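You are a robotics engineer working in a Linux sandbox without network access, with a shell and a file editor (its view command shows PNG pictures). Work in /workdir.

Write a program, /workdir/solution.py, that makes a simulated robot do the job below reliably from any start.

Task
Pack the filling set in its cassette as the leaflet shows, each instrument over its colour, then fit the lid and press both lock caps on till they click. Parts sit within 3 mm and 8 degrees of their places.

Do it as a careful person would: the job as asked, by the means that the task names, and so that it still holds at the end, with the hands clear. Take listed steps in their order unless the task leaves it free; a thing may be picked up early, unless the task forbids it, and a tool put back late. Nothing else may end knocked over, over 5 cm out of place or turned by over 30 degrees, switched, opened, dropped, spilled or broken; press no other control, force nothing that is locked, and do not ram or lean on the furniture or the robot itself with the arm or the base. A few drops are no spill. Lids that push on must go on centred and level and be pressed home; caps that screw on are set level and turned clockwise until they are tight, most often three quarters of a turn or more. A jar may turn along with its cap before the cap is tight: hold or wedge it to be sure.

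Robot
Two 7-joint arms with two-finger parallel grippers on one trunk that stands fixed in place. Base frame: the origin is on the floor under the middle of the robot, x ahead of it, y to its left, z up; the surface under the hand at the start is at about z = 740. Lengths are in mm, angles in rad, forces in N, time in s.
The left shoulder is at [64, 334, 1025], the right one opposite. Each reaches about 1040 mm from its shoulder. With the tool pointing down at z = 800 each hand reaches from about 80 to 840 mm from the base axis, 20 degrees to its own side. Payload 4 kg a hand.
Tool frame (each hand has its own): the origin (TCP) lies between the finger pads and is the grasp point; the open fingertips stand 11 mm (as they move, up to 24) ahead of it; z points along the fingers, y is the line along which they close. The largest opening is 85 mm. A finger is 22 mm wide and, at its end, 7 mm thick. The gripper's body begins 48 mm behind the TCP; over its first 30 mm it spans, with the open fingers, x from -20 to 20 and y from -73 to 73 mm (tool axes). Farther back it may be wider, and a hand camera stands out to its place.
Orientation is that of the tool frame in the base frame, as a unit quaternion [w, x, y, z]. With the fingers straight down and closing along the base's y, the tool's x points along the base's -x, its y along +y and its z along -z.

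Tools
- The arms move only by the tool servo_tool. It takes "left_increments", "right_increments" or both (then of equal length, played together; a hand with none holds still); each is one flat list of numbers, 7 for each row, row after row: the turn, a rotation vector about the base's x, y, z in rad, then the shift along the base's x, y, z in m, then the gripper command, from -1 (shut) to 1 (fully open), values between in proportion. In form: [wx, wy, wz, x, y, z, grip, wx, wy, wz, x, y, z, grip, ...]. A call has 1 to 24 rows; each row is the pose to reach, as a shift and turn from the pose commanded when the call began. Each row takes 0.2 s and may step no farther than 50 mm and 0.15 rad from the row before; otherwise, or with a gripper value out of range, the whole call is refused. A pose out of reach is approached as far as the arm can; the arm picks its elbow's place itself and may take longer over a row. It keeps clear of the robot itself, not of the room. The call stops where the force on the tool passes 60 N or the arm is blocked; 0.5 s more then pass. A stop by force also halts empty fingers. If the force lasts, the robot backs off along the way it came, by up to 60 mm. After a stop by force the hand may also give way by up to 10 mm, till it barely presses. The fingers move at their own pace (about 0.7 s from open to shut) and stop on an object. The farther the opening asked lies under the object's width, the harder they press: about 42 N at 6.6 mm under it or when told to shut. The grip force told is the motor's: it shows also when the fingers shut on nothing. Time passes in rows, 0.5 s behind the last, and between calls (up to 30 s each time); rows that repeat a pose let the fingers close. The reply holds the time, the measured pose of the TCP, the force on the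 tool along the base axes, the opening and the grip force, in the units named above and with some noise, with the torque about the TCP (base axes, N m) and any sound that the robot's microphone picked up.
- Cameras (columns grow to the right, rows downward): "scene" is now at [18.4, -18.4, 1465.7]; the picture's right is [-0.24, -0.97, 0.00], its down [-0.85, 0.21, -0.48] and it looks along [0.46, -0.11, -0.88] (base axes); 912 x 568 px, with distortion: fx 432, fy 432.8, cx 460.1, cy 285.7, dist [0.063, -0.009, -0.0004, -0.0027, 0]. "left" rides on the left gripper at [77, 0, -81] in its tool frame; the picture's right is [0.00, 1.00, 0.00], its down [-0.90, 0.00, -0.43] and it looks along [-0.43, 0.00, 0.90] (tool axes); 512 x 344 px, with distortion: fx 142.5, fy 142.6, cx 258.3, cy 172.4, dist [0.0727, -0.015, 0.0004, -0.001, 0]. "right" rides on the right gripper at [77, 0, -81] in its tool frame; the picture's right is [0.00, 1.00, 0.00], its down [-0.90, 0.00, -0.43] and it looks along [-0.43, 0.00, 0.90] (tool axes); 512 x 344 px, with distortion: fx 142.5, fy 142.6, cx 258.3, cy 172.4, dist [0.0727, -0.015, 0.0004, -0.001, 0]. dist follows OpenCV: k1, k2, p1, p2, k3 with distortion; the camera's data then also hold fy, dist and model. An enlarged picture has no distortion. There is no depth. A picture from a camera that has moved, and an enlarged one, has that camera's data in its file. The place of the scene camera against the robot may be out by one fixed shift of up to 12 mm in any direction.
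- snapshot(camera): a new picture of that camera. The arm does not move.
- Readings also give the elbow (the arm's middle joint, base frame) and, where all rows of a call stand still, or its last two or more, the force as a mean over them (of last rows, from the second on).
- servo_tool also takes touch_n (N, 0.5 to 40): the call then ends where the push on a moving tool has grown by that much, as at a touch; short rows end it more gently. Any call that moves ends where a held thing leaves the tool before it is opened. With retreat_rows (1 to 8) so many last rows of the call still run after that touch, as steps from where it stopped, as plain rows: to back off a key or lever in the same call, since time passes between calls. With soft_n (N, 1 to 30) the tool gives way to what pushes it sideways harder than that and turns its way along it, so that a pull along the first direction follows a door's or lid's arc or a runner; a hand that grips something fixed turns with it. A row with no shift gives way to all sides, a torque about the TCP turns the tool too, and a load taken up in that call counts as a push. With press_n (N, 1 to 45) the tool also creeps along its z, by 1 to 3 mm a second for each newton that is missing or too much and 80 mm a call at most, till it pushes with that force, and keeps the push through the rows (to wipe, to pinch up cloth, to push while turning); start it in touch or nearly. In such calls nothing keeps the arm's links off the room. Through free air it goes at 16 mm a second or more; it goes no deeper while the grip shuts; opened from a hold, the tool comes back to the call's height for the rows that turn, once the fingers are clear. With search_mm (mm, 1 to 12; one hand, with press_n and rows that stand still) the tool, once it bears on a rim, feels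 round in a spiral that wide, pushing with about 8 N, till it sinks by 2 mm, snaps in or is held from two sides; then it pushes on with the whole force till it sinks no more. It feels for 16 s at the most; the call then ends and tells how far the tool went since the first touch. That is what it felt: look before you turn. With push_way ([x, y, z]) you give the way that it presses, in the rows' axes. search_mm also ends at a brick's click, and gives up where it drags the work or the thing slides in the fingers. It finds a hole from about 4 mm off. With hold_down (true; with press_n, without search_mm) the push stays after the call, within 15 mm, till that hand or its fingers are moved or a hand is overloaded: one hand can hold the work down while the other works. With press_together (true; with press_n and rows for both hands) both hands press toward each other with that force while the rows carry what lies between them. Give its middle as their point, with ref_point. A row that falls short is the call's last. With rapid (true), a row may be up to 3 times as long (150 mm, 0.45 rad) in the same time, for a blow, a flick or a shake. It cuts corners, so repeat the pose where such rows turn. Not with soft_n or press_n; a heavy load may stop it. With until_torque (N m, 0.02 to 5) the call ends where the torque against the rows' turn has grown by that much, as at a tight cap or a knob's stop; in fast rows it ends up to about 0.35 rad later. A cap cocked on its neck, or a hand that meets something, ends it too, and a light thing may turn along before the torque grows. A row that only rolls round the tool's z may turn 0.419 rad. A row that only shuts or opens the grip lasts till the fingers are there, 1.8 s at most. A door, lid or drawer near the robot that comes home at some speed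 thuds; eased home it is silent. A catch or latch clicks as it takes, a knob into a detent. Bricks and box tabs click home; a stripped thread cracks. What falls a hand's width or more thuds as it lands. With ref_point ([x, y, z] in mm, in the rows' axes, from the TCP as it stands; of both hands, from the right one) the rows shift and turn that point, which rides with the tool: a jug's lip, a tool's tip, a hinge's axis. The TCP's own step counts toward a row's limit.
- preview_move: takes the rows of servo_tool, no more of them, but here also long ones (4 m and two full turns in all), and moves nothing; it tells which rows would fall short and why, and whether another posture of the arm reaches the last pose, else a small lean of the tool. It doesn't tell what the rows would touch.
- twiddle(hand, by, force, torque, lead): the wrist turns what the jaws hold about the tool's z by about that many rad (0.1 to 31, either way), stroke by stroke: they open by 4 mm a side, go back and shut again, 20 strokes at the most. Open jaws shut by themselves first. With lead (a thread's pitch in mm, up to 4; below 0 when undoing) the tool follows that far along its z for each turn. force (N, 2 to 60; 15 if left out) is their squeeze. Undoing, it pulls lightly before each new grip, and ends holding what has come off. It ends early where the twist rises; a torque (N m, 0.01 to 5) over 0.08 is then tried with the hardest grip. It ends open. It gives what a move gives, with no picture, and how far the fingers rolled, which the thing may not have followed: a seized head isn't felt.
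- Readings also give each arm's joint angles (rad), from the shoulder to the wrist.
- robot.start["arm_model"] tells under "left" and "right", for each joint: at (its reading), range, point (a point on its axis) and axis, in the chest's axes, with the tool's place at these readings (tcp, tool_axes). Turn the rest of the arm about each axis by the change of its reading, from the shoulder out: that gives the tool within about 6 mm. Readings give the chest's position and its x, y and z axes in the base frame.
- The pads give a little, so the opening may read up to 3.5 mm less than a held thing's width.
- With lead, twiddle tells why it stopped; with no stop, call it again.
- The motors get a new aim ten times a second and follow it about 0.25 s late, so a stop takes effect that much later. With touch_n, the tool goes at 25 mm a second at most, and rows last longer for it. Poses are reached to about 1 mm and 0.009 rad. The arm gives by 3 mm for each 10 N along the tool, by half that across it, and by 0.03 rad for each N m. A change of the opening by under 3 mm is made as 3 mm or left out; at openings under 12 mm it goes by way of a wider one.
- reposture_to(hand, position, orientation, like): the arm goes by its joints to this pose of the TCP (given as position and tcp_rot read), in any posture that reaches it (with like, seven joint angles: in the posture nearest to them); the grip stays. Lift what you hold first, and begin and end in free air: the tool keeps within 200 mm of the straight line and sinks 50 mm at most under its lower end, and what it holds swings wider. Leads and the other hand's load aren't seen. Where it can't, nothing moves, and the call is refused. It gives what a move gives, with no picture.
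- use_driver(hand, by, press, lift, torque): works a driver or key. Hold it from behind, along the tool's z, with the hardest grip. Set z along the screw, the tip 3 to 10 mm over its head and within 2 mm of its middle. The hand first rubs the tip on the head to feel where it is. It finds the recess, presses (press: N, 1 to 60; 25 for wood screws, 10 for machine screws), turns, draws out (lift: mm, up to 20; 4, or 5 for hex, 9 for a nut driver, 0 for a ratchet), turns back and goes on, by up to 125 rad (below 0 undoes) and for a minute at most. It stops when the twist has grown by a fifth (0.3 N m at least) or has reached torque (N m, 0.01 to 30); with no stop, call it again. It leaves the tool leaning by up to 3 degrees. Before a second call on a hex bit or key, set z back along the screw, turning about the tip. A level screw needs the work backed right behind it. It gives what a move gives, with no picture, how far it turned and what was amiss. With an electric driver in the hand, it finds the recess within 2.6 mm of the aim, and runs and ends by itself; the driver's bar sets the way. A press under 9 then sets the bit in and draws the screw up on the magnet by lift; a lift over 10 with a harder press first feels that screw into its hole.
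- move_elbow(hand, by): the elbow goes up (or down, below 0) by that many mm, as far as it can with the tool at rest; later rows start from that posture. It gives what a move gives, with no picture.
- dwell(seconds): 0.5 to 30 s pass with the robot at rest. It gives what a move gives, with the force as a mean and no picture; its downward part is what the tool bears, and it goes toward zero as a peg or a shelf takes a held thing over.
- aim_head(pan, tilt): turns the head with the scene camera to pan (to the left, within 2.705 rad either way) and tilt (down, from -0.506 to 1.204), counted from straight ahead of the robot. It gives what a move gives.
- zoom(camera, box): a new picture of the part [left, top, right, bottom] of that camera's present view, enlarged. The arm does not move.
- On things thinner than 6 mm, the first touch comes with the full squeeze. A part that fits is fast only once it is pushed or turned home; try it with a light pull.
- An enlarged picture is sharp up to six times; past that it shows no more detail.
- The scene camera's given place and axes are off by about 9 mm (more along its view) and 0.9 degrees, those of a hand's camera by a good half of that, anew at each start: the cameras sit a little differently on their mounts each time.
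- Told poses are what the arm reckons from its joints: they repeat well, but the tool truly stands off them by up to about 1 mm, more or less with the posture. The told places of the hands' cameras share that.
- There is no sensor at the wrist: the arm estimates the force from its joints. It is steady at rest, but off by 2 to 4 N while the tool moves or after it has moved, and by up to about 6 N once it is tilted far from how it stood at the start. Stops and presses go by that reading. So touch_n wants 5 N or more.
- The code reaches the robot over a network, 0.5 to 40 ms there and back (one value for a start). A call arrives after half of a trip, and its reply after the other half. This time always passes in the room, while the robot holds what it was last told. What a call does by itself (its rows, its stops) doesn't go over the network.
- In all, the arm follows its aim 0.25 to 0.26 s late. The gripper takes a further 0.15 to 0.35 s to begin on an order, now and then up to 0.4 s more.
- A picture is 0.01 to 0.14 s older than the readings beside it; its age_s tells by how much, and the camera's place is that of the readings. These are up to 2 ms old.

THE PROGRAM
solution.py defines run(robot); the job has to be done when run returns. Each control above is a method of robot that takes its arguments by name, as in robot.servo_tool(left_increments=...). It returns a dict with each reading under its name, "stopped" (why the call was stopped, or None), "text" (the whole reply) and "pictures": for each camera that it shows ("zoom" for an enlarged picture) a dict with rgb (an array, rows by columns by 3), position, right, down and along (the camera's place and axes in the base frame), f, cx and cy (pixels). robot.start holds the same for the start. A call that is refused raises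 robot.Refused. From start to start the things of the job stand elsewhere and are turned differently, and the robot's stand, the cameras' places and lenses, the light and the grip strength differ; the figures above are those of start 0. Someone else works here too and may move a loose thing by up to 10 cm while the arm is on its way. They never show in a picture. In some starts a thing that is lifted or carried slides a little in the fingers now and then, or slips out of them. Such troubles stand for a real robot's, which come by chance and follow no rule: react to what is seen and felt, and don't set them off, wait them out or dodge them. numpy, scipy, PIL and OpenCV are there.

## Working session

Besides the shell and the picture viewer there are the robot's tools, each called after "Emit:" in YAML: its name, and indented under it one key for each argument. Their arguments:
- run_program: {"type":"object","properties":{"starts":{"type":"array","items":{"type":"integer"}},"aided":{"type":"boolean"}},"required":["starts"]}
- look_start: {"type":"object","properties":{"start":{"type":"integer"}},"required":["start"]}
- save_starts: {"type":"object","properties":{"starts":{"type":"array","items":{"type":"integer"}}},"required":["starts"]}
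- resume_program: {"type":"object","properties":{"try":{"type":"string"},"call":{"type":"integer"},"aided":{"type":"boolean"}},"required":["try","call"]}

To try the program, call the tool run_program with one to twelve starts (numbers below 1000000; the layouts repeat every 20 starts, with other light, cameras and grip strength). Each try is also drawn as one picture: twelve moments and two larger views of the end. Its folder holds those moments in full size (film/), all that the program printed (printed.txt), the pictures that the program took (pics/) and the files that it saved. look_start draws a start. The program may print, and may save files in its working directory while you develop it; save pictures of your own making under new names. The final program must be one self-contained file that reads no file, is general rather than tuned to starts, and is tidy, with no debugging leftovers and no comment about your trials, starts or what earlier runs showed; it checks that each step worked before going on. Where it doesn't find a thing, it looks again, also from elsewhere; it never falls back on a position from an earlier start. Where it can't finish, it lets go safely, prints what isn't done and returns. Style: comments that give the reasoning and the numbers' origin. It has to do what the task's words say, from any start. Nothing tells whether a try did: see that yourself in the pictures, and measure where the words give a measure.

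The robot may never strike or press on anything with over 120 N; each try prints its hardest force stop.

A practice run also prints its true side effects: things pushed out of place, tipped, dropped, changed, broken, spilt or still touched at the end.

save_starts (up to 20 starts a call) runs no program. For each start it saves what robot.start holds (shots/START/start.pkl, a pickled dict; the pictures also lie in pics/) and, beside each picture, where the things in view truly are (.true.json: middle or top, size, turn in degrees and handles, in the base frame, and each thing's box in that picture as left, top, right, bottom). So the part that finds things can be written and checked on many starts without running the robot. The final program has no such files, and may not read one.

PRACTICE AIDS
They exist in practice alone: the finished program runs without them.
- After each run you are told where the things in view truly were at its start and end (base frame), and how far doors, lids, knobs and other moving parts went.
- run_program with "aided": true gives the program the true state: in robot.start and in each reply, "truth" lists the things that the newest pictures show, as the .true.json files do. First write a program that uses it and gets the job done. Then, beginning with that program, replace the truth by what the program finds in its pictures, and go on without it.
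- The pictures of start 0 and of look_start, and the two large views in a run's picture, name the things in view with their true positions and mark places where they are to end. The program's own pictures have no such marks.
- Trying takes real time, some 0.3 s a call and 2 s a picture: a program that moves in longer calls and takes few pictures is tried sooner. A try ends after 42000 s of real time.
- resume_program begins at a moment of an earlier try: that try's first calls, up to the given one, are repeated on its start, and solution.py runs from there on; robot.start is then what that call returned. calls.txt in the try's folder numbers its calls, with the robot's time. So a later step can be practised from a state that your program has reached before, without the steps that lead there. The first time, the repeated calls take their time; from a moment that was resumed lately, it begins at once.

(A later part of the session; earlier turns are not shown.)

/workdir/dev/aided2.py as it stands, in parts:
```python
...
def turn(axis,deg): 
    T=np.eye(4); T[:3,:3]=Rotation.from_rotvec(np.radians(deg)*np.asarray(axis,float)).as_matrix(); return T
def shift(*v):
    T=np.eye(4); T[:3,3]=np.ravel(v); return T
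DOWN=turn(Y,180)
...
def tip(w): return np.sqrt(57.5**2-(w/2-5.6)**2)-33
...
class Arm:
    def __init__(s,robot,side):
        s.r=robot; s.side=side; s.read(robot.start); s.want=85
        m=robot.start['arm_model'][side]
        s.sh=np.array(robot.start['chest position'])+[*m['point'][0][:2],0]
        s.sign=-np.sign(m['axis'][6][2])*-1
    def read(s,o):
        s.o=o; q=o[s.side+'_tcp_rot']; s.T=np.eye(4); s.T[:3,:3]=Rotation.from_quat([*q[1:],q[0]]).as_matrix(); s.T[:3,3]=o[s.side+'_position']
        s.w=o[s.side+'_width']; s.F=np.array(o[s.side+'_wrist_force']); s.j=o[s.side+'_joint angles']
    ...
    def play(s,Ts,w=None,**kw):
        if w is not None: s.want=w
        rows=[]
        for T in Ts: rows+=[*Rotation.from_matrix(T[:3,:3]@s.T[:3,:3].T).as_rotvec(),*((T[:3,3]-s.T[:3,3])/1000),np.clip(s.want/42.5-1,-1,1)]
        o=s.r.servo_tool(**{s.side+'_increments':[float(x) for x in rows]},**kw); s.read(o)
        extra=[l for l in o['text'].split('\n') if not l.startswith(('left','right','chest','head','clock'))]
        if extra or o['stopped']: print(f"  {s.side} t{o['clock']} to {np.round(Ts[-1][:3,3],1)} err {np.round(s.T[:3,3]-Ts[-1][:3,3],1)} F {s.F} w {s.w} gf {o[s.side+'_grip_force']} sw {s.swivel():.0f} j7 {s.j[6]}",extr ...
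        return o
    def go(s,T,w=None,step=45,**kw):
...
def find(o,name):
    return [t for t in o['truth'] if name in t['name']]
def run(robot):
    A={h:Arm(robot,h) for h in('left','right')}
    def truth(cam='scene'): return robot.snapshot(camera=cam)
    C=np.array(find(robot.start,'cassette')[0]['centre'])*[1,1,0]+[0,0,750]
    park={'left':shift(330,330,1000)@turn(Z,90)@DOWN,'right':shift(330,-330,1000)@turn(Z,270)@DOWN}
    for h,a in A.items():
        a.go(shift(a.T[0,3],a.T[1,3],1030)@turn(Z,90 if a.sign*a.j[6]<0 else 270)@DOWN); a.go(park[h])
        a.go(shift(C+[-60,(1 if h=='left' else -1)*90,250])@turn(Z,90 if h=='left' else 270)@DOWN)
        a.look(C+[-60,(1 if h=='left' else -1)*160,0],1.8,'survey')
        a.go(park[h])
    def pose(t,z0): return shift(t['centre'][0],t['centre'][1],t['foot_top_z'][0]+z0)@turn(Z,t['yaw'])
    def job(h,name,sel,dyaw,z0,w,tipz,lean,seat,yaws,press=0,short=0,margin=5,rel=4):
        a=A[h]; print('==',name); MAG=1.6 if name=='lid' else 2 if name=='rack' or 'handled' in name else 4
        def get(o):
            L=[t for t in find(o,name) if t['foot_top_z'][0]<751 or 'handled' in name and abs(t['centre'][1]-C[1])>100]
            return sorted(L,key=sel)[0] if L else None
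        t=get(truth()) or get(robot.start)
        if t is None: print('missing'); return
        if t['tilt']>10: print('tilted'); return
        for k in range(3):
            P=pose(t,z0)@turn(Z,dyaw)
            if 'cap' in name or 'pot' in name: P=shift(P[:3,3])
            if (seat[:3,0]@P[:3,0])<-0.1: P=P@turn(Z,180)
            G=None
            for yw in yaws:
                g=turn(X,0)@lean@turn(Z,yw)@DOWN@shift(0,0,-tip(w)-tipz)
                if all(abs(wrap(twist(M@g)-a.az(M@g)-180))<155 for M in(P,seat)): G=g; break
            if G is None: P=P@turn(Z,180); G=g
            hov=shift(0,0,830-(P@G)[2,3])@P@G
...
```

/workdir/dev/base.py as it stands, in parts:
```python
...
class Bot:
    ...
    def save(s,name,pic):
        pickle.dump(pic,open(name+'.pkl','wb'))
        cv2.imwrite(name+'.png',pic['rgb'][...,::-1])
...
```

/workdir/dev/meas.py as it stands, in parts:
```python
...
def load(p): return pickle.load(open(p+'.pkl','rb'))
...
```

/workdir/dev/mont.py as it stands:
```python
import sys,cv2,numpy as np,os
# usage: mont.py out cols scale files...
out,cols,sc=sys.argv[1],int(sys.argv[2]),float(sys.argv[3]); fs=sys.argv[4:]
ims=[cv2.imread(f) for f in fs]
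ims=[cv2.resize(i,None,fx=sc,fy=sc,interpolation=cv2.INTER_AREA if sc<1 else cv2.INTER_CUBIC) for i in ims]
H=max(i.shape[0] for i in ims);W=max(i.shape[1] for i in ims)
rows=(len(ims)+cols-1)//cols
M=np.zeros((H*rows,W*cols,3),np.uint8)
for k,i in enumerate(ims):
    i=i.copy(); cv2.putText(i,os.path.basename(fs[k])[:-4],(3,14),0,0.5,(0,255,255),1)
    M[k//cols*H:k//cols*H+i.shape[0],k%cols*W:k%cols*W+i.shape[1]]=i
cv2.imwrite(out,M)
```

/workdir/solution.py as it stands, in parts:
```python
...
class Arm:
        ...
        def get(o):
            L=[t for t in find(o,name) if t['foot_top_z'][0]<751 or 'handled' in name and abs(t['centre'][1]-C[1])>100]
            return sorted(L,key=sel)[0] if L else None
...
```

```bash
cd /workdir && python - <<'E'
import pickle,glob,cv2,os
for f in sorted(glob.glob('runs/007_start22/*.pkl')):
    cv2.imwrite('pics/'+os.path.basename(f)[:-4]+'.png',pickle.load(open(f,'rb'))['rgb'][...,::-1])
E
cd pics; python ../dev/mont.py m1.png 4 0.9 01_survey.png 02_survey.png 03_prerack.png 04_heldrack.png 09_prered.png 10_heldred.png 27_precard.png 28_heldcard.png 31_heldpot.png 34_heldbur.png 37_heldlid.png 40_heldcap.png; rm [0-9]*.png
```

```text
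(no output)
```

View /workdir/pics/m1.png

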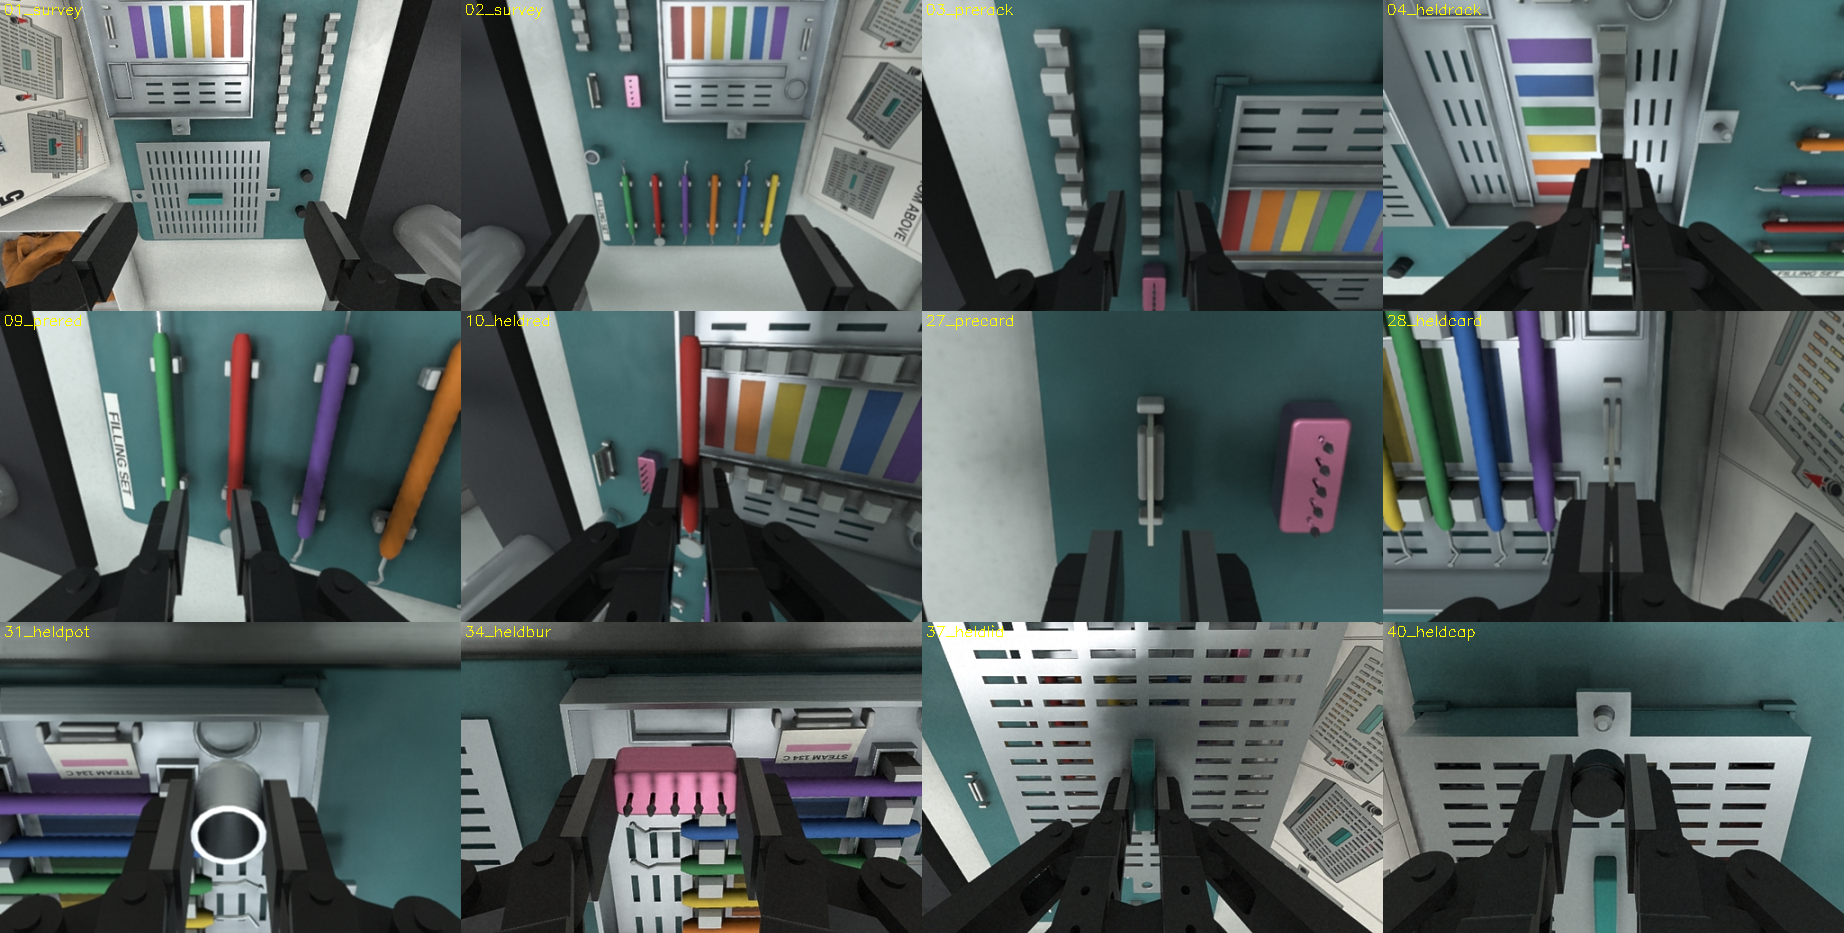

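```bash
cd /workdir && grep zoom runs/007_start22/calls.txt | sed -n 28p; python - <<'E'
s=open('dev/aided2.py').read()
s=s[:s.index('def run(robot)')]
s=s.replace("""        m=robot.start['arm_model'][side]
        s.sh=np.array(robot.start['chest position'])+[*m['point'][0][:2],0]
        s.sign=-np.sign(m['axis'][6][2])*-1""","""        s.sh=np.array([60,330 if side=='left' else -330,1025]); s.sign=-1 if side=='left' else 1""")
s=s.replace("if extra or o['stopped']: print","if 0: print")
open('dev/exp_base.py','w').write(s)
s+='''
def run(robot):
    a=Arm(robot,'right'); a.want=0
    print(robot.start.keys())
    G=turn(Z,270)@DOWN@shift(0,0,-tip(2)-18)
    seat=shift(551,9.3,752.5)
    rel=lambda: np.round((a.T@np.linalg.inv(G)-seat)[:3,3],1)
    for dx,dy in [(0,0),(0,1),(0,-1),(1,0),(-1,0),(1.5,1.5),(-2,-2),(0,0)]:
        S=shift(dx,dy,0)@seat
        a.go(shift(0,0,12)@S@G); r0=rel(); F0=a.F
        o=a.go(shift(0,0,2)@S@G,step=2,touch_n=10); r1=rel()
        print((dx,dy),'hover',r0,'down',r1,a.F-F0,bool(o['stopped']))
        for k in range(2):
            if rel()[2]<3: break
            t=o['clock']; o=a.play([a.T]*10,press_n=6,search_mm=3)
            print('    search',rel(),a.F-F0,round(o['clock']-t,1),[l for l in o['text'].split('\\n') if not l.startswith(('left','right','chest','head','clock'))])
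        a.go(shift(0,0,14)@a.T,step=5)
        a.go(shift(0,0,25)@S@G)
        o=robot.snapshot(camera='right'); print('    card',[(np.round(t['centre']-(a.T@np.linalg.inv(G))[:3,3],1),t['tilt']) for t in find(o,'card')],a.w)
'''
open('solution.py','w').write(s)
E
python - <<'E'
import pickle
d=pickle.load(open('/workdir/shots/11/start.pkl','rb')); print(d.keys()); print(d['arm_model']); print(d['text'])
E
```

```text
185 194.7 s zoom
dict_keys(['stopped', 'text', 'clock', 'left_position', 'left_tcp_rot', 'left_wrist_force', 'left_moment', 'left_width', 'left_grip_force', 'left_joint angles', 'left_elbow', 'right_position', 'right_tcp_rot', 'right_wrist_force', 'right_moment', 'right_width', 'right_grip_force', 'right_joint angles', 'right_elbow', 'chest position', 'chest axes', 'head pan, tilt', 'pictures', 'arm_model'])
{'left': {'at': [0.24278, 0.61977, -0.46234, 1.14651, 0.26564, 1.43257, 2.47558], 'range': [[-3.05433, 3.05433], [-2.19911, 2.19911], [-3.05433, 3.05433], [0.03491, 2.53073], [-3.05433, 3.05433], [-2.04204, 2.04204], [-3.05433, 3.05433]], 'point': [[60.0, 330.0, -128.4], [61.3, 335.2, 0.0], [181.4, 312.0, 171.3], [296.4, 277.7, 344.2], [455.2, 145.2, 316.9], [537.6, 80.3, 302.2], [537.4, 80.4, 134.8]], 'axis': [[0.0, 0.0, -1.0], [0.2403, 0.9707, 0.0], [0.5638, -0.1396, 0.814], [0.5676, 0.7815, -0.2591], [0.7789, -0.6116, -0.1387], [0.6177, 0.7864, 0.0008], [-0.0002, 0.0012, -1.0]], 'slides': [False, False, False, False, False, False, False], 'tcp': [537.4, 80.5, -7.3], 'tool_axes': [[-1.0, -0.0002, 0.0002], [-0.0002, 1.0, 0.0012], [-0.0002, 0.0012, -1.0]]}, 'right': {'at': [-0.6463, 0.59917, -1.29015, 1.6057, 0.58486, 1.38457, 2.43072], 'range': [[-3.05433, 3.05433], [-2.19911, 2.19911], [-3.05433, 3.05433], [0.03491, 2.53073], [-3.05433, 3.05433], [-2.04204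, 2.04204], [-3.05433, 3.05433]], 'point': [[60.0, -330.0, -128.4], [56.8, -334.3, 0.0], [147.6, -410.8, 173.7], [239.4, -477.8, 350.9], [391.7, -339.8, 315.8], [470.5, -271.8, 296.3], [470.6, -271.7, 128.8]], 'axis': [[0.0, 0.0, 1.0], [0.6022, 0.7983, 0.0], [-0.4502, 0.3396, -0.8258], [-0.4667, 0.6989, 0.5419], [-0.7451, -0.6408, 0.1849], [-0.6522, 0.7581, -0.0008], [-0.0008, 0.0004, 1.0]], 'slides': [False, False, False, False, False, False, False], 'tcp': [470.7, -271.8, -13.2], 'tool_axes': [[-1.0, 0.0004, -0.0008], [0.0004, 1.0, -0.0004], [0.0008, -0.0004, -1.0]]}}
clock: 0.0
left_position: [537.5, 81.0, 1017.6]
left_tcp_rot: [0.0, 0.0, 1.0, 0.001]
left_wrist_force: [0.0, 0.0, 0.0]
left_moment: [0.0, 0.0, 0.0]
left_width: 85.3
left_grip_force: 0.0
left_joint angles: [0.243, 0.62, -0.463, 1.147, 0.265, 1.433, 2.475]
left_elbow: [296.2, 278.0, 1369.1]
right_position: [470.8, -271.6, 1011.5]
right_tcp_rot: [0.0, 0.0, 1.0, 0.0]
right_wrist_force: [0.0, 0.0, 0.0]
right_moment: [0.0, 0.0, 0.0]
right_width: 85.3
right_grip_force: 0.1
right_joint angles: [-0.646, 0.599, -1.29, 1.606, 0.585, 1.384, 2.431]
right_elbow: [239.9, -478.2, 1376.1]
chest position: [0.0, -0.1, 1024.8]
chest axes: [[1.0, 0.0004, 0.0], [-0.0004, 1.0, 0.0], [0.0, 0.0, 1.0]]
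head pan, tilt: [-0.012, 1.063]
```

Emit:
resume_program:
  try: "007_start22"
  call: 184
  aided: true

```text
start 22: the program ran to its end; ended at 285 s after 47 calls; force stops 0; side effects: set card is still touched; picture: runs/008_start22/film.png
truly, at the start (base frame, mm): small bur holder middle [341.0, -50.0, 762.0], turned -90.0 degrees; small steel pot middle [277.0, -137.0, 762.0], turned -26.0 degrees; indicator card middle [291.0, -50.0, 762.0], turned -90.0 degrees; notched rack middle [338.0, 70.0, 759.0], turned 0.0 degrees; notched rack middle [288.0, 70.0, 759.0], turned 0.0 degrees; red handled mirror middle [361.0, -241.0, 763.0], turned -90.0 degrees; orange handled probe middle [451.0, -240.0, 763.0], turned -90.0 degrees; yellow handled probe middle [540.0, -239.0, 763.0], turned -90.0 degrees; green handled excavator middle [316.0, -227.0, 763.0], turned -90.0 degrees; blue handled plugger middle [496.0, -227.0, 763.0], turned -90.0 degrees; purple handled burnisher middle [406.0, -227.0, 763.0], turned -90.0 degrees; slotted steel lid middle [449.0, 253.0, 760.0], turned 0.0 degrees; lock cap middle [288.0, 285.0, 757.0], turned -90.0 degrees; lock cap middle [288.0, 215.0, 757.0], turned -90.0 degrees; filling set cassette middle [474.0, 15.0, 771.0], turned -90.0 degrees; leaflet middle [695.0, -9.0, 873.0], turned -90.0 degrees
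truly, at the end (base frame, mm): small bur holder middle [341.0, -50.0, 762.0], turned -90.0 degrees; small steel pot middle [277.0, -137.0, 762.0], turned -26.0 degrees; indicator card middle [552.0, 9.0, 789.0], turned -90.0 degrees; notched rack middle [459.0, -26.0, 762.0], turned -90.0 degrees; notched rack middle [459.0, 58.0, 762.0], turned -90.0 degrees; red handled mirror middle [399.0, 2.0, 766.0], turned -90.0 degrees; orange handled probe middle [422.0, 3.0, 766.0], turned -90.0 degrees; yellow handled probe middle [445.0, 3.0, 766.0], turned -90.0 degrees; green handled excavator middle [471.0, 16.0, 766.0], turned -90.0 degrees; blue handled plugger middle [494.0, 16.0, 766.0], turned -90.0 degrees; purple handled burnisher middle [519.0, 16.0, 766.0], turned -90.0 degrees; slotted steel lid middle [449.0, 253.0, 760.0], turned 0.0 degrees; lock cap middle [288.0, 285.0, 757.0], turned -90.0 degrees; lock cap middle [288.0, 215.0, 757.0], turned -90.0 degrees; filling set cassette middle [473.0, 16.0, 771.0], turned -90.0 degrees; leaflet middle [695.0, -9.0, 873.0], turned -90.0 degrees
e first touch: [-2.6, -0.6, -8.1]', 'stopped in row 10 (right hand): it sank and bears again, or is held from two sides; the commanded pose is now the measured one']
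    card [(array([ 0.5, -0.4, 11.4]), 1)] 1.5
(0, 1) hover [ 0.3  0.9 11.6] down [0.6 1.1 9. ] [-1.  -1.7  1.5] True
    search [ 0.4 -1.2  9.2] [ 0.8 -0.4  0.7] 6.5 ['the right tool went since the first touch: [-0.7, -3.4, 0.2]', 'stopped in row 10 (right hand): it sank and bears again, or is held from two sides; the commanded pose is now the measured one']
    search [5.8 1.4 3.3] [ 0.5 -0.8  0.4] 10.4 ['the right tool went since the first touch: [4.5, 2.5, -5.8]', 'stopped in row 10 (right hand): it sank and bears again, or is held from two sides; the commanded pose is now the measured one']
    card [(array([ 0.5,  0.2, 12.3]), 0)] 1.5
(0, -1) hover [ 0. -1. 12.] down [-0.4 -1.1  1.4] [1.5 0.3 1.5] False
    card [(array([ 0.3, -0.3, 12.2]), 0)] 1.5
(1, 0) hover [ 1.   0.1 11.8] down [ 1.8 -0.3  8.7] [ 0.5 -0.8  0.8] True
    search [-1.1  1.3  0.6] [ 0.  -2.5  1.6] 8.5 ['the right tool went since the first touch: [-3.0, 1.9, -7.8]', 'stopped in row 10 (right hand): it sank and bears again, or is held from two sides; the commanded pose is now the measured one']
    card [(array([ 0.4, -0.4, 12.6]), 1)] 1.5
(-1, 0) hover [-1.4  0.6 12.6] down [-0.8  0.1  2. ] [0.8 0.1 2.4] False
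    card [(array([ 0.5, -0. , 12.3]), 0)] 1.5
(1.5, 1.5) hover [ 0.8  1.3 12.4] down [2.4 1.7 8.3] [-2.1 -1.3  8.1] False
    search [-1.   1.3  0.5] [ 0.6 -0.5 -1. ] 8.5 ['the right tool went since the first touch: [-5.2, 0.5, -7.7]', 'stopped in row 10 (right hand): it sank and bears again, or is held from two sides; the commanded pose is now the measured one']
    card [(array([ 1.1, -0.5, 12.2]), 1)] 1.5
(-2, -2) hover [-1.7 -2.3 13. ] down [-1.2 -1.9  8.3] [1.7 1.1 0.2] True
    search [-1.3  0.9  0.3] [0.1 0.1 0.9] 5.4 ['the right tool went since the first touch: [-0.3, 2.6, -7.9]', 'stopped in row 10 (right hand): it sank and bears again, or is held from two sides; the commanded pose is now the measured one']
    card [(array([ 0.6, -0.6, 12.4]), 1)] 1.5
(0, 0) hover [ 0.5  0.5 13.2] down [0.5 0.9 8.2] [-0.4  0.1  0.9] True
    search [-1.4  1.6  0.3] [-0.4  0.   1.7] 5.2 ['the right tool went since the first touch: [-2.0, 0.9, -7.9]', 'stopped in row 10 (right hand): it sank and bears again, or is held from two sides; the commanded pose is now the measured one']
    card [(array([ 0.8, -0.7, 12.2]), 1)] 1.5
```

```bash
cd /workdir && python - <<'E'
s=open('dev/exp_base.py').read()
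s+='''
def run(robot):
    import time
    a=Arm(robot,'right')
    rng=np.random.default_rng(0)
    T0=shift(480,-100,900)@turn(Z,270)@DOWN
    a.go(shift(a.T[0,3],a.T[1,3],1030)@turn(Z,90 if a.sign*a.j[6]<0 else 270)@DOWN); a.go(T0)
    o=robot.preview_move(right_increments=[0,0,0,0.1,0,0,1, 0,0,-1.5,0.4,0,0,1, 0,0,-3,0,0,0,1, 0,0,-4.5,0,0,0,1, 0,0,-6,0,0,0,1]); print({k:v for k,v in o.items() if k!='truth'})
    o=robot.preview_move(right_increments=[0,0,0,0.1,0,0,1]); print({k:v for k,v in o.items() if k!='truth'})
    o=robot.preview_move(right_increments=[0,0,0,-.1,0.4,0.1,1, 0,0,0,-.4,0.1,0,1]); print({k:v for k,v in o.items() if k!='truth'})
    cmd=a.T[:3,3].copy(); L=[]
    def mv(d,n=1,hold=0,**kw):
        nonlocal cmd
        rows=[]
        for f in list(np.arange(1,n+1)/n)+[1]*hold: rows+=[0,0,0,*(np.array(d)*f/1000),1]
        o=robot.servo_tool(right_increments=[float(x) for x in rows],**kw); a.read(o); cmd=cmd+d
        L.append([*d,n,hold,*(a.T[:3,3]-cmd),*Rotation.from_matrix(a.T[:3,:3]@T0[:3,:3].T).as_rotvec()*1000]); return o
    for k in range(10): mv([0,0,10]); o=mv([0,0,-10])
    print('truth in servo',len(o.get('truth',[])))
    for k in range(10): mv([0,0,10],5,3); mv([0,0,-10],5,3)
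    for k in range(20): mv([0,0,-1])
    for k in range(20): mv([0.2,0,0])
    for k in range(10): mv([0,0,0],2)
    for k in range(20): mv(rng.uniform(-25,25,3))
    np.save('L.npy',L)
'''
open('solution.py','w').write(s)
E
grep -h -o '"name": "[^"]*", "centre": [^]]*], "size": [^]]*], "yaw": [^,]*' shots/*/pics/000_scene.true.json | grep -v "handled\|cap\|rack\|pot\|card\|holder\|lid\|cassette" | sort | awk -F'"name": ' '{print $2}' | awk -F, '!s[$1]++ || s[$1]<3'
```

```text
"leaflet", "centre": [692.0, -43.0, 873.0], "size": [420.0, 193.0, 265.0], "yaw": -89.0
"leaflet", "centre": [695.0, -9.0, 873.0], "size": [420.0, 193.0, 265.0], "yaw": -90.0
"work board", "centre": [416.0, -35.0, 751.0], "size": [680.0, 320.0, 22.0], "yaw": -90.0
"work board", "centre": [416.0, -35.0, 751.0], "size": [680.0, 320.0, 22.0], "yaw": -90.0
```

Emit:
run_program:
  starts: [11]
  aided: true

```text
start 11: the program ran to its end; ended at 115 s after 115 calls; force stops 0; side effects: none; picture: runs/009_start11/film.png
truly, at the start (base frame, mm): small bur holder middle [341.0, -100.0, 762.0], turned -90.0 degrees; small steel pot middle [370.0, -198.0, 762.0], turned 0.0 degrees; indicator card middle [291.0, -100.0, 762.0], turned -90.0 degrees; notched rack middle [338.0, 20.0, 759.0], turned 0.0 degrees; notched rack middle [288.0, 20.0, 759.0], turned 0.0 degrees; red handled mirror middle [361.0, -291.0, 763.0], turned -90.0 degrees; orange handled probe middle [451.0, -290.0, 763.0], turned -90.0 degrees; yellow handled probe middle [540.0, -289.0, 763.0], turned -90.0 degrees; green handled excavator middle [316.0, -277.0, 763.0], turned -90.0 degrees; blue handled plugger middle [496.0, -277.0, 763.0], turned -90.0 degrees; purple handled burnisher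 middle [406.0, -277.0, 763.0], turned -90.0 degrees; slotted steel lid middle [449.0, 203.0, 760.0], turned 0.0 degrees; lock cap middle [288.0, 235.0, 757.0], turned -90.0 degrees; lock cap middle [288.0, 165.0, 757.0], turned -90.0 degrees; leaflet middle [692.0, -43.0, 873.0], turned -89.0 degrees; filling set cassette middle [474.0, -35.0, 771.0], turned -90.0 degrees
truly, at the end (base frame, mm): small bur holder middle [341.0, -100.0, 762.0], turned -90.0 degrees; small steel pot middle [370.0, -198.0, 762.0], turned 0.0 degrees; indicator card middle [291.0, -100.0, 762.0], turned -90.0 degrees; notched rack middle [338.0, 20.0, 759.0], turned 0.0 degrees; notched rack middle [288.0, 20.0, 759.0], turned 0.0 degrees; red handled mirror middle [361.0, -291.0, 763.0], turned -90.0 degrees; orange handled probe middle [451.0, -290.0, 763.0], turned -90.0 degrees; yellow handled probe middle [540.0, -289.0, 763.0], turned -90.0 degrees; green handled excavator middle [316.0, -277.0, 763.0], turned -90.0 degrees; blue handled plugger middle [496.0, -277.0, 763.0], turned -90.0 degrees; purple handled burnisher middle [406.0, -277.0, 763.0], turned -90.0 degrees; slotted steel lid middle [449.0, 203.0, 760.0], turned 0.0 degrees; lock cap middle [288.0, 235.0, 757.0], turned -90.0 degrees; lock cap middle [288.0, 165.0, 757.0], turned -90.0 degrees; filling set cassette middle [474.0, -35.0, 771.0], turned -90.0 degrees; work board middle [416.0, -35.0, 751.0], turned -90.0 degrees
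{'stopped': None, 'text': 'right hand would fall short: row 2, 3, 5 (row 2: joint 4 at its end (1 is at the shoulder); short by 145.0 mm and 0.716 rad; another posture of the arm reaches the last pose)', 'right hand would fall short': 'row 2, 3, 5 (row 2: joint 4 at its end (1 is at the shoulder); short by 145.0 mm and 0.716 rad; another posture of the arm reaches the last pose)', 'pictures': {}}
{'stopped': None, 'text': 'every row is in reach', 'every row is in reach': '', 'pictures': {}}
{'stopped': None, 'text': 'right hand would fall short: row 1, 2 (row 1: the arm would meet the other arm; short by 314.0 mm and 0.0 rad; another posture of the arm reaches the last pose)', 'right hand would fall short': 'row 1, 2 (row 1: the arm would meet the other arm; short by 314.0 mm and 0.0 rad; another posture of the arm reaches the last pose)', 'pictures': {}}
truth in servo 16
```

```bash
cd /workdir && python - <<'E'
import numpy as np
np.set_printoptions(precision=1,suppress=True,linewidth=200)
L=np.load('runs/009_start11/L.npy')
for name,a,b in [('10',0,20),('10 slow',20,40),('-1',40,60),('.2',60,80),('0',80,90),('rand',90,110)]:
    print(name,'mean',L[a:b,5:].mean(0),'std',np.round(L[a:b,5:].std(0),2).tolist())
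    print(L[a:b,5:8].T)
E
```

```text
10 mean [-0.1  0.8  0.1 -0.3 -1.1  2.4] std [0.22, 0.23, 0.27, 0.72, 1.31, 0.65]
[[-0.1  0.  -0.4  0.  -0.3  0.4  0.  -0.1 -0.6  0.2 -0.2  0.  -0.4  0.  -0.3  0.  -0.1 -0.1  0.1 -0.2]
 [ 1.   0.7  0.9  1.1  1.   1.1  0.5  1.   1.   1.1  0.7  0.9  0.6  0.7  0.5  1.2  0.8  1.   0.5  0.5]
 [ 0.4  0.4  0.1 -0.3 -0.2  0.   0.2  0.2  0.1  0.   0.1  0.3  0.2  0.4 -0.1 -0.2  0.6 -0.4  0.1 -0.4]]
10 slow mean [ 0.1  0.8 -0.1  0.   0.   2.1] std [0.2, 0.27, 0.23, 0.0, 0.0, 0.71]
[[ 0.2  0.   0.   0.   0.1  0.   0.   0.1  0.3  0.1 -0.3 -0.1 -0.2  0.4  0.2  0.4  0.3 -0.2  0.4  0.3]
 [ 1.1  1.1  0.9  0.7  0.9  0.3  0.8  0.6  0.9  0.3  0.8  0.6  1.2  0.6  0.6  0.4  1.2  1.1  0.9  0.9]
 [-0.2 -0.1 -0.1  0.3  0.3  0.1  0.1 -0.2 -0.1 -0.1 -0.1 -0.3 -0.2  0.4 -0.1 -0.3 -0.2  0.1 -0.6 -0.3]]
-1 mean [ 0.   0.7 -0.   0.   0.   2.5] std [0.18, 0.13, 0.36, 0.0, 0.0, 0.57]
[[ 0.2  0.3  0.2  0.4  0.  -0.1  0.   0.1 -0.2  0.  -0.3 -0.2  0.  -0.1 -0.3  0.   0.1  0.2 -0.1  0. ]
 [ 0.9  0.8  0.8  0.9  0.8  0.6  0.8  0.8  0.7  0.6  0.6  0.5  0.7  0.7  0.5  0.6  0.7  1.   0.6  0.7]
 [-0.5 -0.6  0.4  0.4  0.5  0.5  0.2  0.   0.1  0.  -0.2 -0.2 -0.6  0.4  0.2  0.3  0.  -0.2 -0.4 -0.4]]
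.2 mean [-0.   0.8 -0.1  0.   0.   2.5] std [0.32, 0.06, 0.11, 0.0, 0.0, 0.57]
[[-0.2 -0.4  0.1 -0.2 -0.4  0.5  0.2  0.  -0.2 -0.4  0.5  0.1 -0.1 -0.3 -0.5  0.6  0.2  0.1 -0.1 -0.3]
 [ 0.7  0.7  0.8  0.9  0.9  0.8  0.8  0.8  0.8  0.8  0.7  0.7  0.7  0.7  0.7  0.8  0.8  0.8  0.8  0.8]
 [-0.4 -0.4 -0.3  0.  -0.1  0.  -0.1 -0.1 -0.1 -0.1  0.  -0.1  0.  -0.1 -0.1 -0.1 -0.2 -0.1 -0.1 -0.1]]
0 mean [-0.3  0.8 -0.2  0.   0.   2.8] std [0.0, 0.0, 0.05, 0.0, 0.0, 0.0]
[[-0.3 -0.3 -0.3 -0.3 -0.3 -0.3 -0.3 -0.3 -0.3 -0.3]
 [ 0.8  0.8  0.8  0.8  0.8  0.8  0.8  0.8  0.8  0.8]
 [-0.2 -0.1 -0.2 -0.2 -0.2 -0.1 -0.2 -0.2 -0.1 -0.1]]
rand mean [ 0.2  0.7 -0.   1.  -0.1  1.9] std [0.59, 0.7, 0.42, 6.17, 1.94, 3.14]
[[ 0.4 -0.1  0.3  0.2 -0.5  0.5  0.7 -0.2  0.5 -0.5  0.4 -0.   0.3  0.1 -0.7 -0.5  0.5  2.1  0.1  0.4]
 [ 1.   0.3  1.3  1.4  0.7  0.6  1.   0.4  0.9  1.1  0.9  0.9  0.1  0.1  1.3  0.9  0.5 -1.9  1.   1.5]
 [ 0.1  0.4 -0.1 -0.9 -0.1  0.1  0.3 -0.3 -0.1 -0.6 -0.7 -0.6  0.2  0.1 -0.4 -0.   0.7  0.6  0.2  0.2]]
```

```bash
mkdir -p /workdir/src && cd /workdir && cat > src/1_geometry.py <<'E'
"""Pack the filling set in its cassette, fit the lid and press on both lock caps.

Every part has a small model made of convex solids. The hand cameras find a part by the edges of its
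model, and the same solids tell the planner where the fingers have room. Lengths are in mm, angles in
degrees, and poses are 4 x 4 matrices in the base frame unless a comment says otherwise.
"""
import itertools
from collections import namedtuple
from functools import lru_cache

import cv2
import numpy as np
from scipy.optimize import least_squares
from scipy.spatial import ConvexHull
from scipy.spatial.transform import Rotation

X, Y, Z = np.eye(3)
SAME = np.eye(4)


# ---------------------------------------------------------------- poses

def shift(*offset):
    pose = np.eye(4)
    pose[:3, 3] = np.ravel(offset)
    return pose


def turn(axis, degrees):
    pose = np.eye(4)
    pose[:3, :3] = cv2.Rodrigues(np.radians(degrees) * np.asarray(axis, float))[0]
    return pose


def inverse(pose):
    return np.linalg.inv(pose)


def apply(pose, points):
    return np.asarray(points, float) @ pose[:3, :3].T + pose[:3, 3]


def nudged(pose, change):
    """The pose after a shift (first three numbers) and a turn about its origin (last three)."""
    moved = turn(change[3:], 1) @ pose
    moved[:3, 3] = pose[:3, 3] + change[:3]
    return moved


def rotation_between(first, second):
    """The rotation vector, in degrees, that takes the first pose's axes to the second's."""
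    return Rotation.from_matrix(second[:3, :3] @ first[:3, :3].T).as_rotvec(degrees=True)


def distance(first, second):
    return np.linalg.norm(first[:3, 3] - second[:3, 3])


def angle(first, second):
    """The angle between two directions."""
    return np.degrees(np.arctan2(np.linalg.norm(np.cross(first, second)), np.dot(first, second)))


def wrapped(degrees):
    return (degrees + 180) % 360 - 180


DOWN = turn(Y, 180)  # the tool pointing down, its camera on the robot's side


def heading(tool):
    """How far the tool is turned about the vertical from DOWN, whatever its lean."""
    _, _, z, w = Rotation.from_matrix((tool @ DOWN.T)[:3, :3]).as_quat()
    return np.degrees(2 * np.arctan2(z, w))


# ---------------------------------------------------------------- shapes

def rectangle(x, y, length, width):
    return np.array([[-1, -1], [1, -1], [1, 1], [-1, 1]]) * [length / 2, width / 2] + [x, y]


def circle(radius, x=0.0, y=0.0):
    around = np.radians(np.arange(0, 360, 15))
    return radius * np.c_[np.cos(around), np.sin(around)] + [x, y]


def level(outline, *heights):
    """A flat outline at each of these heights: one gives a marking, two the corners of a prism."""
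    return np.vstack([np.c_[outline, np.full(len(outline), z)] for z in heights])


def box(xs, ys, zs):
    return np.array(list(itertools.product(xs, ys, zs)), float)


class Shape:
    """Convex solids and flat markings on top of them, with points spread along all their edges."""

    def __init__(self, solids, markings=(), pitch=3.0):
        self.corners = np.vstack(solids)
        self.planes, edges = [], []
        for index, corners in enumerate(solids):
            hull = ConvexHull(corners)
            self.planes.append(np.unique(hull.equations.round(6), axis=0))
            normals = hull.equations[:, :3]
            for face, neighbours in enumerate(hull.neighbors):
                for opposite, other in enumerate(neighbours):
                    if other > face and normals[face] @ normals[other] < 0.9999:
                        ends = corners[np.delete(hull.simplices[face], opposite)]
                        edges.append((*ends, normals[face], normals[other], index))
        for outline in markings:
            edges += [(a, b, Z, Z, -1) for a, b in zip(outline, np.roll(outline, 1, axis=0))]

        start, end, face_a, face_b, owner = map(np.array, zip(*edges))
        length = np.linalg.norm(end - start, axis=1)
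        count = np.ceil(length / pitch).astype(int)
        edge = np.repeat(np.arange(len(edges)), count)
        share = np.concatenate([(np.arange(n) + 0.5) / n for n in count])
        self.points = start[edge] + share[:, None] * (end - start)[edge]
        self.tangents = ((end - start) / length[:, None])[edge]
        self.lengths = (length / count)[edge]
        self.faces = face_a[edge], face_b[edge]
        self.owner = owner[edge]
        # The facets of a round side (15 degrees apart) show as an edge only on the silhouette.
        self.crease = ((np.sum(face_a * face_b, axis=1) < 0.9) | (owner < 0))[edge]

    def gap(self, points):
        """About how far the nearest of these points is from the solids; below 0 is inside."""
        return min((points @ p[:, :3].T + p[:, 3]).max(axis=1).min(initial=np.inf) for p in self.planes)

    def hides(self, points, eye, grow=0.0, owner=None):
        """Which points the solids, grown by that much, hide from the eye."""
        hidden = np.zeros(len(points), bool)
        for index, planes in enumerate(self.planes):
            at_point = points @ planes[:, :3].T + planes[:, 3] - grow
            at_eye = planes[:, :3] @ eye + planes[:, 3] - grow
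            crossing = at_point / (at_point - at_eye + 1e-9)
            enter = np.where(at_point > 0, np.where(at_eye < 0, crossing, 2), 0).max(axis=1)
            leave = np.where((at_point <= 0) & (at_eye > 0), crossing, 1).min(axis=1)
            hidden |= (enter < leave) & (True if owner is None else owner != index)
        return hidden

    def seen_from(self, eye):
        """The indices of the edge points that show from this place in the shape's own frame."""
        front_a, front_b = (np.sum(face * (eye - self.points), axis=1) > 0 for face in self.faces)
        index = np.flatnonzero((front_a != front_b) | (front_a & self.crease))
        lifted = self.points[index] + 0.2 * Z * (self.owner[index, None] < 0)
        return index[~self.hides(lifted, eye, 0.05, self.owner[index])]


# ---------------------------------------------------------------- the gripper
# Sizes beyond those of the data sheet were measured in the hand cameras' pictures.

CAMERA = shift(77, 0, -81)  # in the tool frame
WRIST = np.array([0, 0, -309.5])  # the point where the three wrist axes meet, in the tool frame


def fingertip(opening):
    """How far the fingertips stand ahead of the TCP: each finger swings on a link 57.5 long."""
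    return np.sqrt(57.5 ** 2 - (opening / 2 - 5.6) ** 2) - 33


def pads(opening):
    tip, inner = fingertip(opening), opening / 2
    return [np.vstack([box((-11, 11), sides, (tip - 37.5, tip - 3)), box((-8.5, 8.5), sides, [tip])])
            for sides in ((inner, inner + 6.5), (-inner, -inner - 6.5))]


@lru_cache(maxsize=None)
def gripper(opening):
    tip, inner = fingertip(opening), opening / 2
    link = np.vstack([box((-6.4, 6.4), (inner + 6, inner + 11.9), [tip - 4.6]),
                      box((-6.4, 6.4), (inner + 6, inner + 13.8), [tip - 9.6]),
                      box((-6.4, 6.4), (inner + 6, inner + 15), [tip - 37])])
    knuckle = np.vstack([box((-19, 19), (inner, inner + 22), [tip - 36]),
                         box((-19, 19), (inner, inner + 38), [tip - 55]),
                         box((-20, 20), (0, min(inner + 45, 73)), [-60])])
    body = level(circle(46), -72, -200)
    camera = box((40, 94), (-48, 48), (-78, -120))
    mirror = [1, -1, 1]
    return Shape([*pads(opening), link, link * mirror, knuckle, knuckle * mirror, body, camera], pitch=50)


E
cat > src/2_parts.py <<'E'
# ---------------------------------------------------------------- the set
# Sizes were measured in the hand cameras' pictures, the seats read from the leaflet. The cassette's
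# frame has its origin under the cassette's middle, on the board, with x away from the robot.

FLOOR, RIM, PIN_Y, TABLE = 2.5, 30.0, 111.0, -10.0
COLOURS = ("red", "orange", "yellow", "green", "blue", "purple")
FIELD_X = -75 + 24 * np.arange(6)


def cassette_shape():
    solids = [box((-93, 93), (-98, 98), (0, FLOOR))]
    for side in (1, -1):
        solids += [box((side * 92.5, side * 95), (-100, 100), (0, RIM)),
                   box((-95, 95), (side * 97.5, side * 100), (0, RIM)),
                   box((-12, 12), (side * 99, side * 122), (RIM - 2.5, RIM)),
                   np.vstack([level(circle(4, 0, side * PIN_Y), RIM, 39),
                              level(circle(2.2, 0, side * PIN_Y), 42)])]
    fields = [rectangle(x, 0, 16, 56) for x in FIELD_X]
    slots = [rectangle(x, side * y, 21.7, 3.7)
             for x in (-70, -35, 0, 35) for y in (60, 72, 84) for side in (1, -1)]
    return Shape(solids, [level(outline, FLOOR) for outline in fields + slots], pitch=7)


def rack_shape():
    solids = [box((-72.9, 72.9), (-6, 6), (0, 8))]
    for x in (-48, -24, 0, 24, 48):
        solids.append(np.vstack([level(rectangle(x, 0, 13.8, 12), 7, 16), level(rectangle(x, 0, 9.8, 12), 19)]))
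    for side in (1, -1):
        solids.append(np.vstack([box((side * 65.1, side * 73), (-6, 6), (0, 16)),
                                 box((side * 67.1, side * 73), (-6, 6), [19])]))
    return Shape(solids)


def instrument_shape(colour):
    """The handle's middle is the origin; the only tip of a single-ended instrument is at +x."""
    solids = [np.vstack([level(circle(4.5), -51, 51), level(circle(3), -57, 57)]), level(circle(1), 56, 65)]
    if colour in ("green", "blue", "purple"):
        solids.append(level(circle(1), -56, -65))
    solids = [corners[:, [2, 0, 1]] for corners in solids]
    if colour == "red":
        solids.append(level(circle(9.5, 74), -1, 1))
    return Shape(solids)


def holder_shape():
    outline = np.vstack([rectangle(0, 0, 40, 15.5), rectangle(0, 0, 37.5, 18)])
    burs = [level(circle(1.2, x)[::4], 13, 25) for x in (-14, -7, 0, 7, 14)]
    return Shape([level(outline, 0, 14), *burs], pitch=2)


def lid_shape():
    solids = [box((-100, 100), (-95, 95), (0, 1.2)), box((-27, 27), (-6, 6), (1, 21)),
              box((99, 122), (-12, 12), (0, 1.2)), box((-99, -122), (-12, 12), (0, 1.2))]
    slots = [rectangle(x, side * y, 3.8, 22) for x in range(-84, 85, 12) for y in (14, 42, 70)
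             for side in (1, -1) if y > 14 or abs(x) >= 48]
    return Shape(solids, [level(outline, 1.2) for outline in slots], pitch=11)


CASSETTE = cassette_shape()
RACK, HOLDER, LID = rack_shape(), holder_shape(), lid_shape()
CARD = Shape([box((-18, 18), (-0.9, 0.9), (0, 24))], pitch=2)
POT = Shape([level(circle(11), 0, 24)], [level(circle(8.5), 24)])
CAP = Shape([np.vstack([level(circle(9), 0, 14), level(circle(8), 15)])])


E
cat > src/3_vision.py <<'E'
# ---------------------------------------------------------------- seeing

def sample(image, pixels):
    """The image at these pixels (rows by columns by 2), interpolated."""
    return cv2.remap(image, pixels.astype(np.float32), None, cv2.INTER_LINEAR, borderMode=cv2.BORDER_REPLICATE)


def slopes(image):
    return [cv2.Scharr(image, cv2.CV_32F, dx, 1 - dx, scale=1 / 32) for dx in (1, 0)]


def edge_strength(gx, gy, nx, ny, faint):
    """From 0 to 1, how much the colour changes along the normal (nx, ny) and not across it."""
    across = np.linalg.norm(gx * nx + gy * ny, axis=-1)
    along = np.linalg.norm(gx * ny - gy * nx, axis=-1)
    contrast = np.maximum(across - 1.5 * along, 0)
    return contrast / (contrast + faint), across


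class View:
    """An enlarged, and so undistorted, picture of a hand camera."""

    def __init__(self, picture, tool, opening, mount):
        self.rgb, self.focal = picture["rgb"], picture["f"]
        self.centre = np.array([picture["cx"], picture["cy"]])
        self.size = np.array(self.rgb.shape[1::-1])
        self.tool, self.opening = tool, opening
        told = shift(picture["position"])
        told[:3, :3] = Rotation.from_matrix(np.c_[picture["right"], picture["down"], picture["along"]]).as_matrix()
        self.in_tool = inverse(tool) @ told
        self.remount(mount)
        # On a logarithmic scale an edge is as strong in the arm's shadow as in full light.
        self.tone = np.log(self.rgb.astype(np.float32) + 20)
        self.gx, self.gy = slopes(cv2.GaussianBlur(self.tone, (0, 0), 0.8))

    def remount(self, mount):
        """Correct the camera's told place by a shift and turn in the tool frame."""
        self.camera = self.tool @ nudged(self.in_tool, mount)
        self.eye = self.camera[:3, 3]

    def project(self, points):
        local = (points - self.eye) @ self.camera[:3, :3]
        return self.focal * local[..., :2] / np.maximum(local[..., 2:], 1) + self.centre

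    def scale(self, point):
        """Pixels to the mm at that point."""
        return self.focal / max((point - self.eye) @ self.camera[:3, 2], 1)

    def shows(self, points, others=(), fingers=1.0):
        """Which points are in the picture and hidden by neither the fingers nor the other things."""
        pixels = self.project(points)
        shown = np.all((pixels > 3) & (pixels < self.size - 4), axis=1)
        for shape, pose, grow in [(gripper(round(self.opening), False), self.tool, fingers), *others]:
            back = inverse(pose)
            shown[shown] = ~shape.hides(apply(back, points[shown]), apply(back, self.eye), grow)
        return shown

    def edges(self, shape, pose, reach, others=(), fingers=1.0):
        """Pair each visible edge point of the shape with an edge of the picture at most reach pixels off."""
        index = shape.seen_from(apply(inverse(pose), self.eye))
        whole = shape.lengths[index].sum()
        index = index[self.shows(apply(pose, shape.points[index]), others, fingers)]
        if not len(index):
            return None
        points = shape.points[index]
        pixels = self.project(apply(pose, points))
        run = self.project(apply(pose, points + shape.tangents[index])) - pixels
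        normals = run[:, ::-1] * [-1, 1] / (np.linalg.norm(run, axis=1, keepdims=True) + 1e-9)
        steps = np.arange(-np.ceil(reach) - 0.5, np.ceil(reach) + 0.6, 0.5)
        line = pixels[:, None] + steps[:, None] * normals[:, None]
        strength, slope = edge_strength(sample(self.gx, line), sample(self.gy, line),
                                        *normals.T[..., None, None], FAINT)
        before, here, after = slope[:, :-2], slope[:, 1:-1], slope[:, 2:]
        peaks = (here >= before) & (here > after)
        merit = peaks * strength[:, 1:-1] * np.exp(-(steps[1:-1] / reach) ** 2)
        best = np.arange(len(index)), merit.argmax(axis=1)
        vertex = 0.25 * (before - after)[best] / np.minimum((before - 2 * here + after)[best], -1e-9)
        offsets = steps[1:-1][best[1]] + np.clip(vertex, -0.5, 0.5)
        weights = shape.lengths[index] * np.linalg.norm(run, axis=1) / self.scale(pose[:3, 3])
        return Edges(points, pixels + offsets[:, None] * normals, normals, weights, merit[best],
                     shape.lengths[index].sum() / whole)

    def misfit(self, edges, pose):
        """The weighted distances in pixels between a shape's edges and their partners."""
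        apart = np.sum((self.project(apply(pose, edges.points)) - edges.pixels) * edges.normals, axis=1)
        return apart * np.sqrt(edges.weights * edges.merits)


Edges = namedtuple("Edges", "points pixels normals weights merits share")
FAINT = 0.02  # the slope of an edge that counts by half: a step of about 5 % in brightness
E
python - <<'E'
s=open('/workdir/src/1_geometry.py').read()
s=s.replace("def gripper(opening):","def gripper(opening, with_camera=True):")
s=s.replace("""    return Shape([*pads(opening), link, link * mirror, knuckle, knuckle * mirror, body, camera], pitch=50)""","""    solids = [*pads(opening), link, link * mirror, knuckle, knuckle * mirror, body]
    return Shape(solids + [camera] * with_camera, pitch=50)""")
open('/workdir/src/1_geometry.py','w').write(s)
E
cat > dev/lib.py <<'E'
import glob,pickle,os,time
exec(''.join(open(f).read() for f in sorted(glob.glob('/workdir/src/[0-9]_*.py'))))
np.set_printoptions(precision=2,suppress=True,linewidth=200)
def load(f,mount=np.zeros(6)):
    p=pickle.load(open(f,'rb'))
    if 'T' not in p:
        q=p['q']; T=shift(p['tcp']); T[:3,:3]=Rotation.from_quat([*q[1:],q[0]]).as_matrix(); p['T']=T
    v=View(p,p['T'],p['width'],np.array(mount,float)); v.truth=p.get('truth'); v.hand=p.get('hand'); v.name=os.path.basename(f)[:-4]; v.pic=p
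    return v
def draw(v,items,k=2,im=None):
    if im is None: im=cv2.resize(v.rgb,None,fx=k,fy=k,interpolation=cv2.INTER_CUBIC); im=(255*(im/255.)**.75).astype(np.uint8)
    for shape,pose,*col in items:
        i=shape.seen_from(apply(inverse(pose),v.eye)); P=apply(pose,shape.points[i]); T=shape.tangents[i]@pose[:3,:3].T*shape.lengths[i,None]*.25
        for a,b in zip(v.project(P-T),v.project(P+T)):
            if max(abs(a).max(),abs(b).max())<3000: cv2.line(im,tuple(((a+.5)*k*16-8).astype(int).tolist()),tuple(((b+.5)*k*16-8).astype(int).tolist()),col[0] if col else (255,0,0),1,cv2.LINE_AA,4)
    cv2.putText(im,v.name,(3,14),0,0.5,(255,255,0),1)
    return im
def sheet(ims,out,cols):
    H=max(i.shape[0] for i in ims);W=max(i.shape[1] for i in ims)
    rows=(len(ims)+cols-1)//cols; M=np.zeros((H*rows,W*cols,3),np.uint8)
    for k,i in enumerate(ims): M[k//cols*H:k//cols*H+i.shape[0],k%cols*W:k%cols*W+i.shape[1]]=i
    cv2.imwrite(out,M[...,::-1])
E
cat > dev/t_overlay.py <<'E'
exec(open('/workdir/dev/lib.py').read())
M=np.array([[0,1,0],[-.9026,0,-.4305],[-.4305,0,.9026]]).T
mr=np.r_[M@[1.4,.8,1.],np.degrees(M@[.0025,-.0007,-.0085])]
C=shift(473.6,-34.1,750)
ims=[]
for n in ['c0','fing10','fing40','fing85']:
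    v=load(f'runs/005_start11/{n}.pkl',mr)
    ims.append(draw(v,[(CASSETTE,C),(gripper(v.opening,False),v.tool,(0,255,0)),(RACK,C@shift(-136,55,0)@turn(Z,90))] if n=='c0' else [(gripper(v.opening,False),v.tool,(0,255,0))],1.5))
v=load('runs/007_start22/04_heldrack.pkl'); ims.append(draw(v,[(gripper(v.opening,False),v.tool,(0,255,0))],1.5))
v=load('runs/007_start22/37_heldlid.pkl'); ims.append(draw(v,[(gripper(v.opening,False),v.tool,(0,255,0))],1.5))
sheet(ims,'pics/m1.png',2)
E
python dev/t_overlay.py
```

```text
(no output)
```

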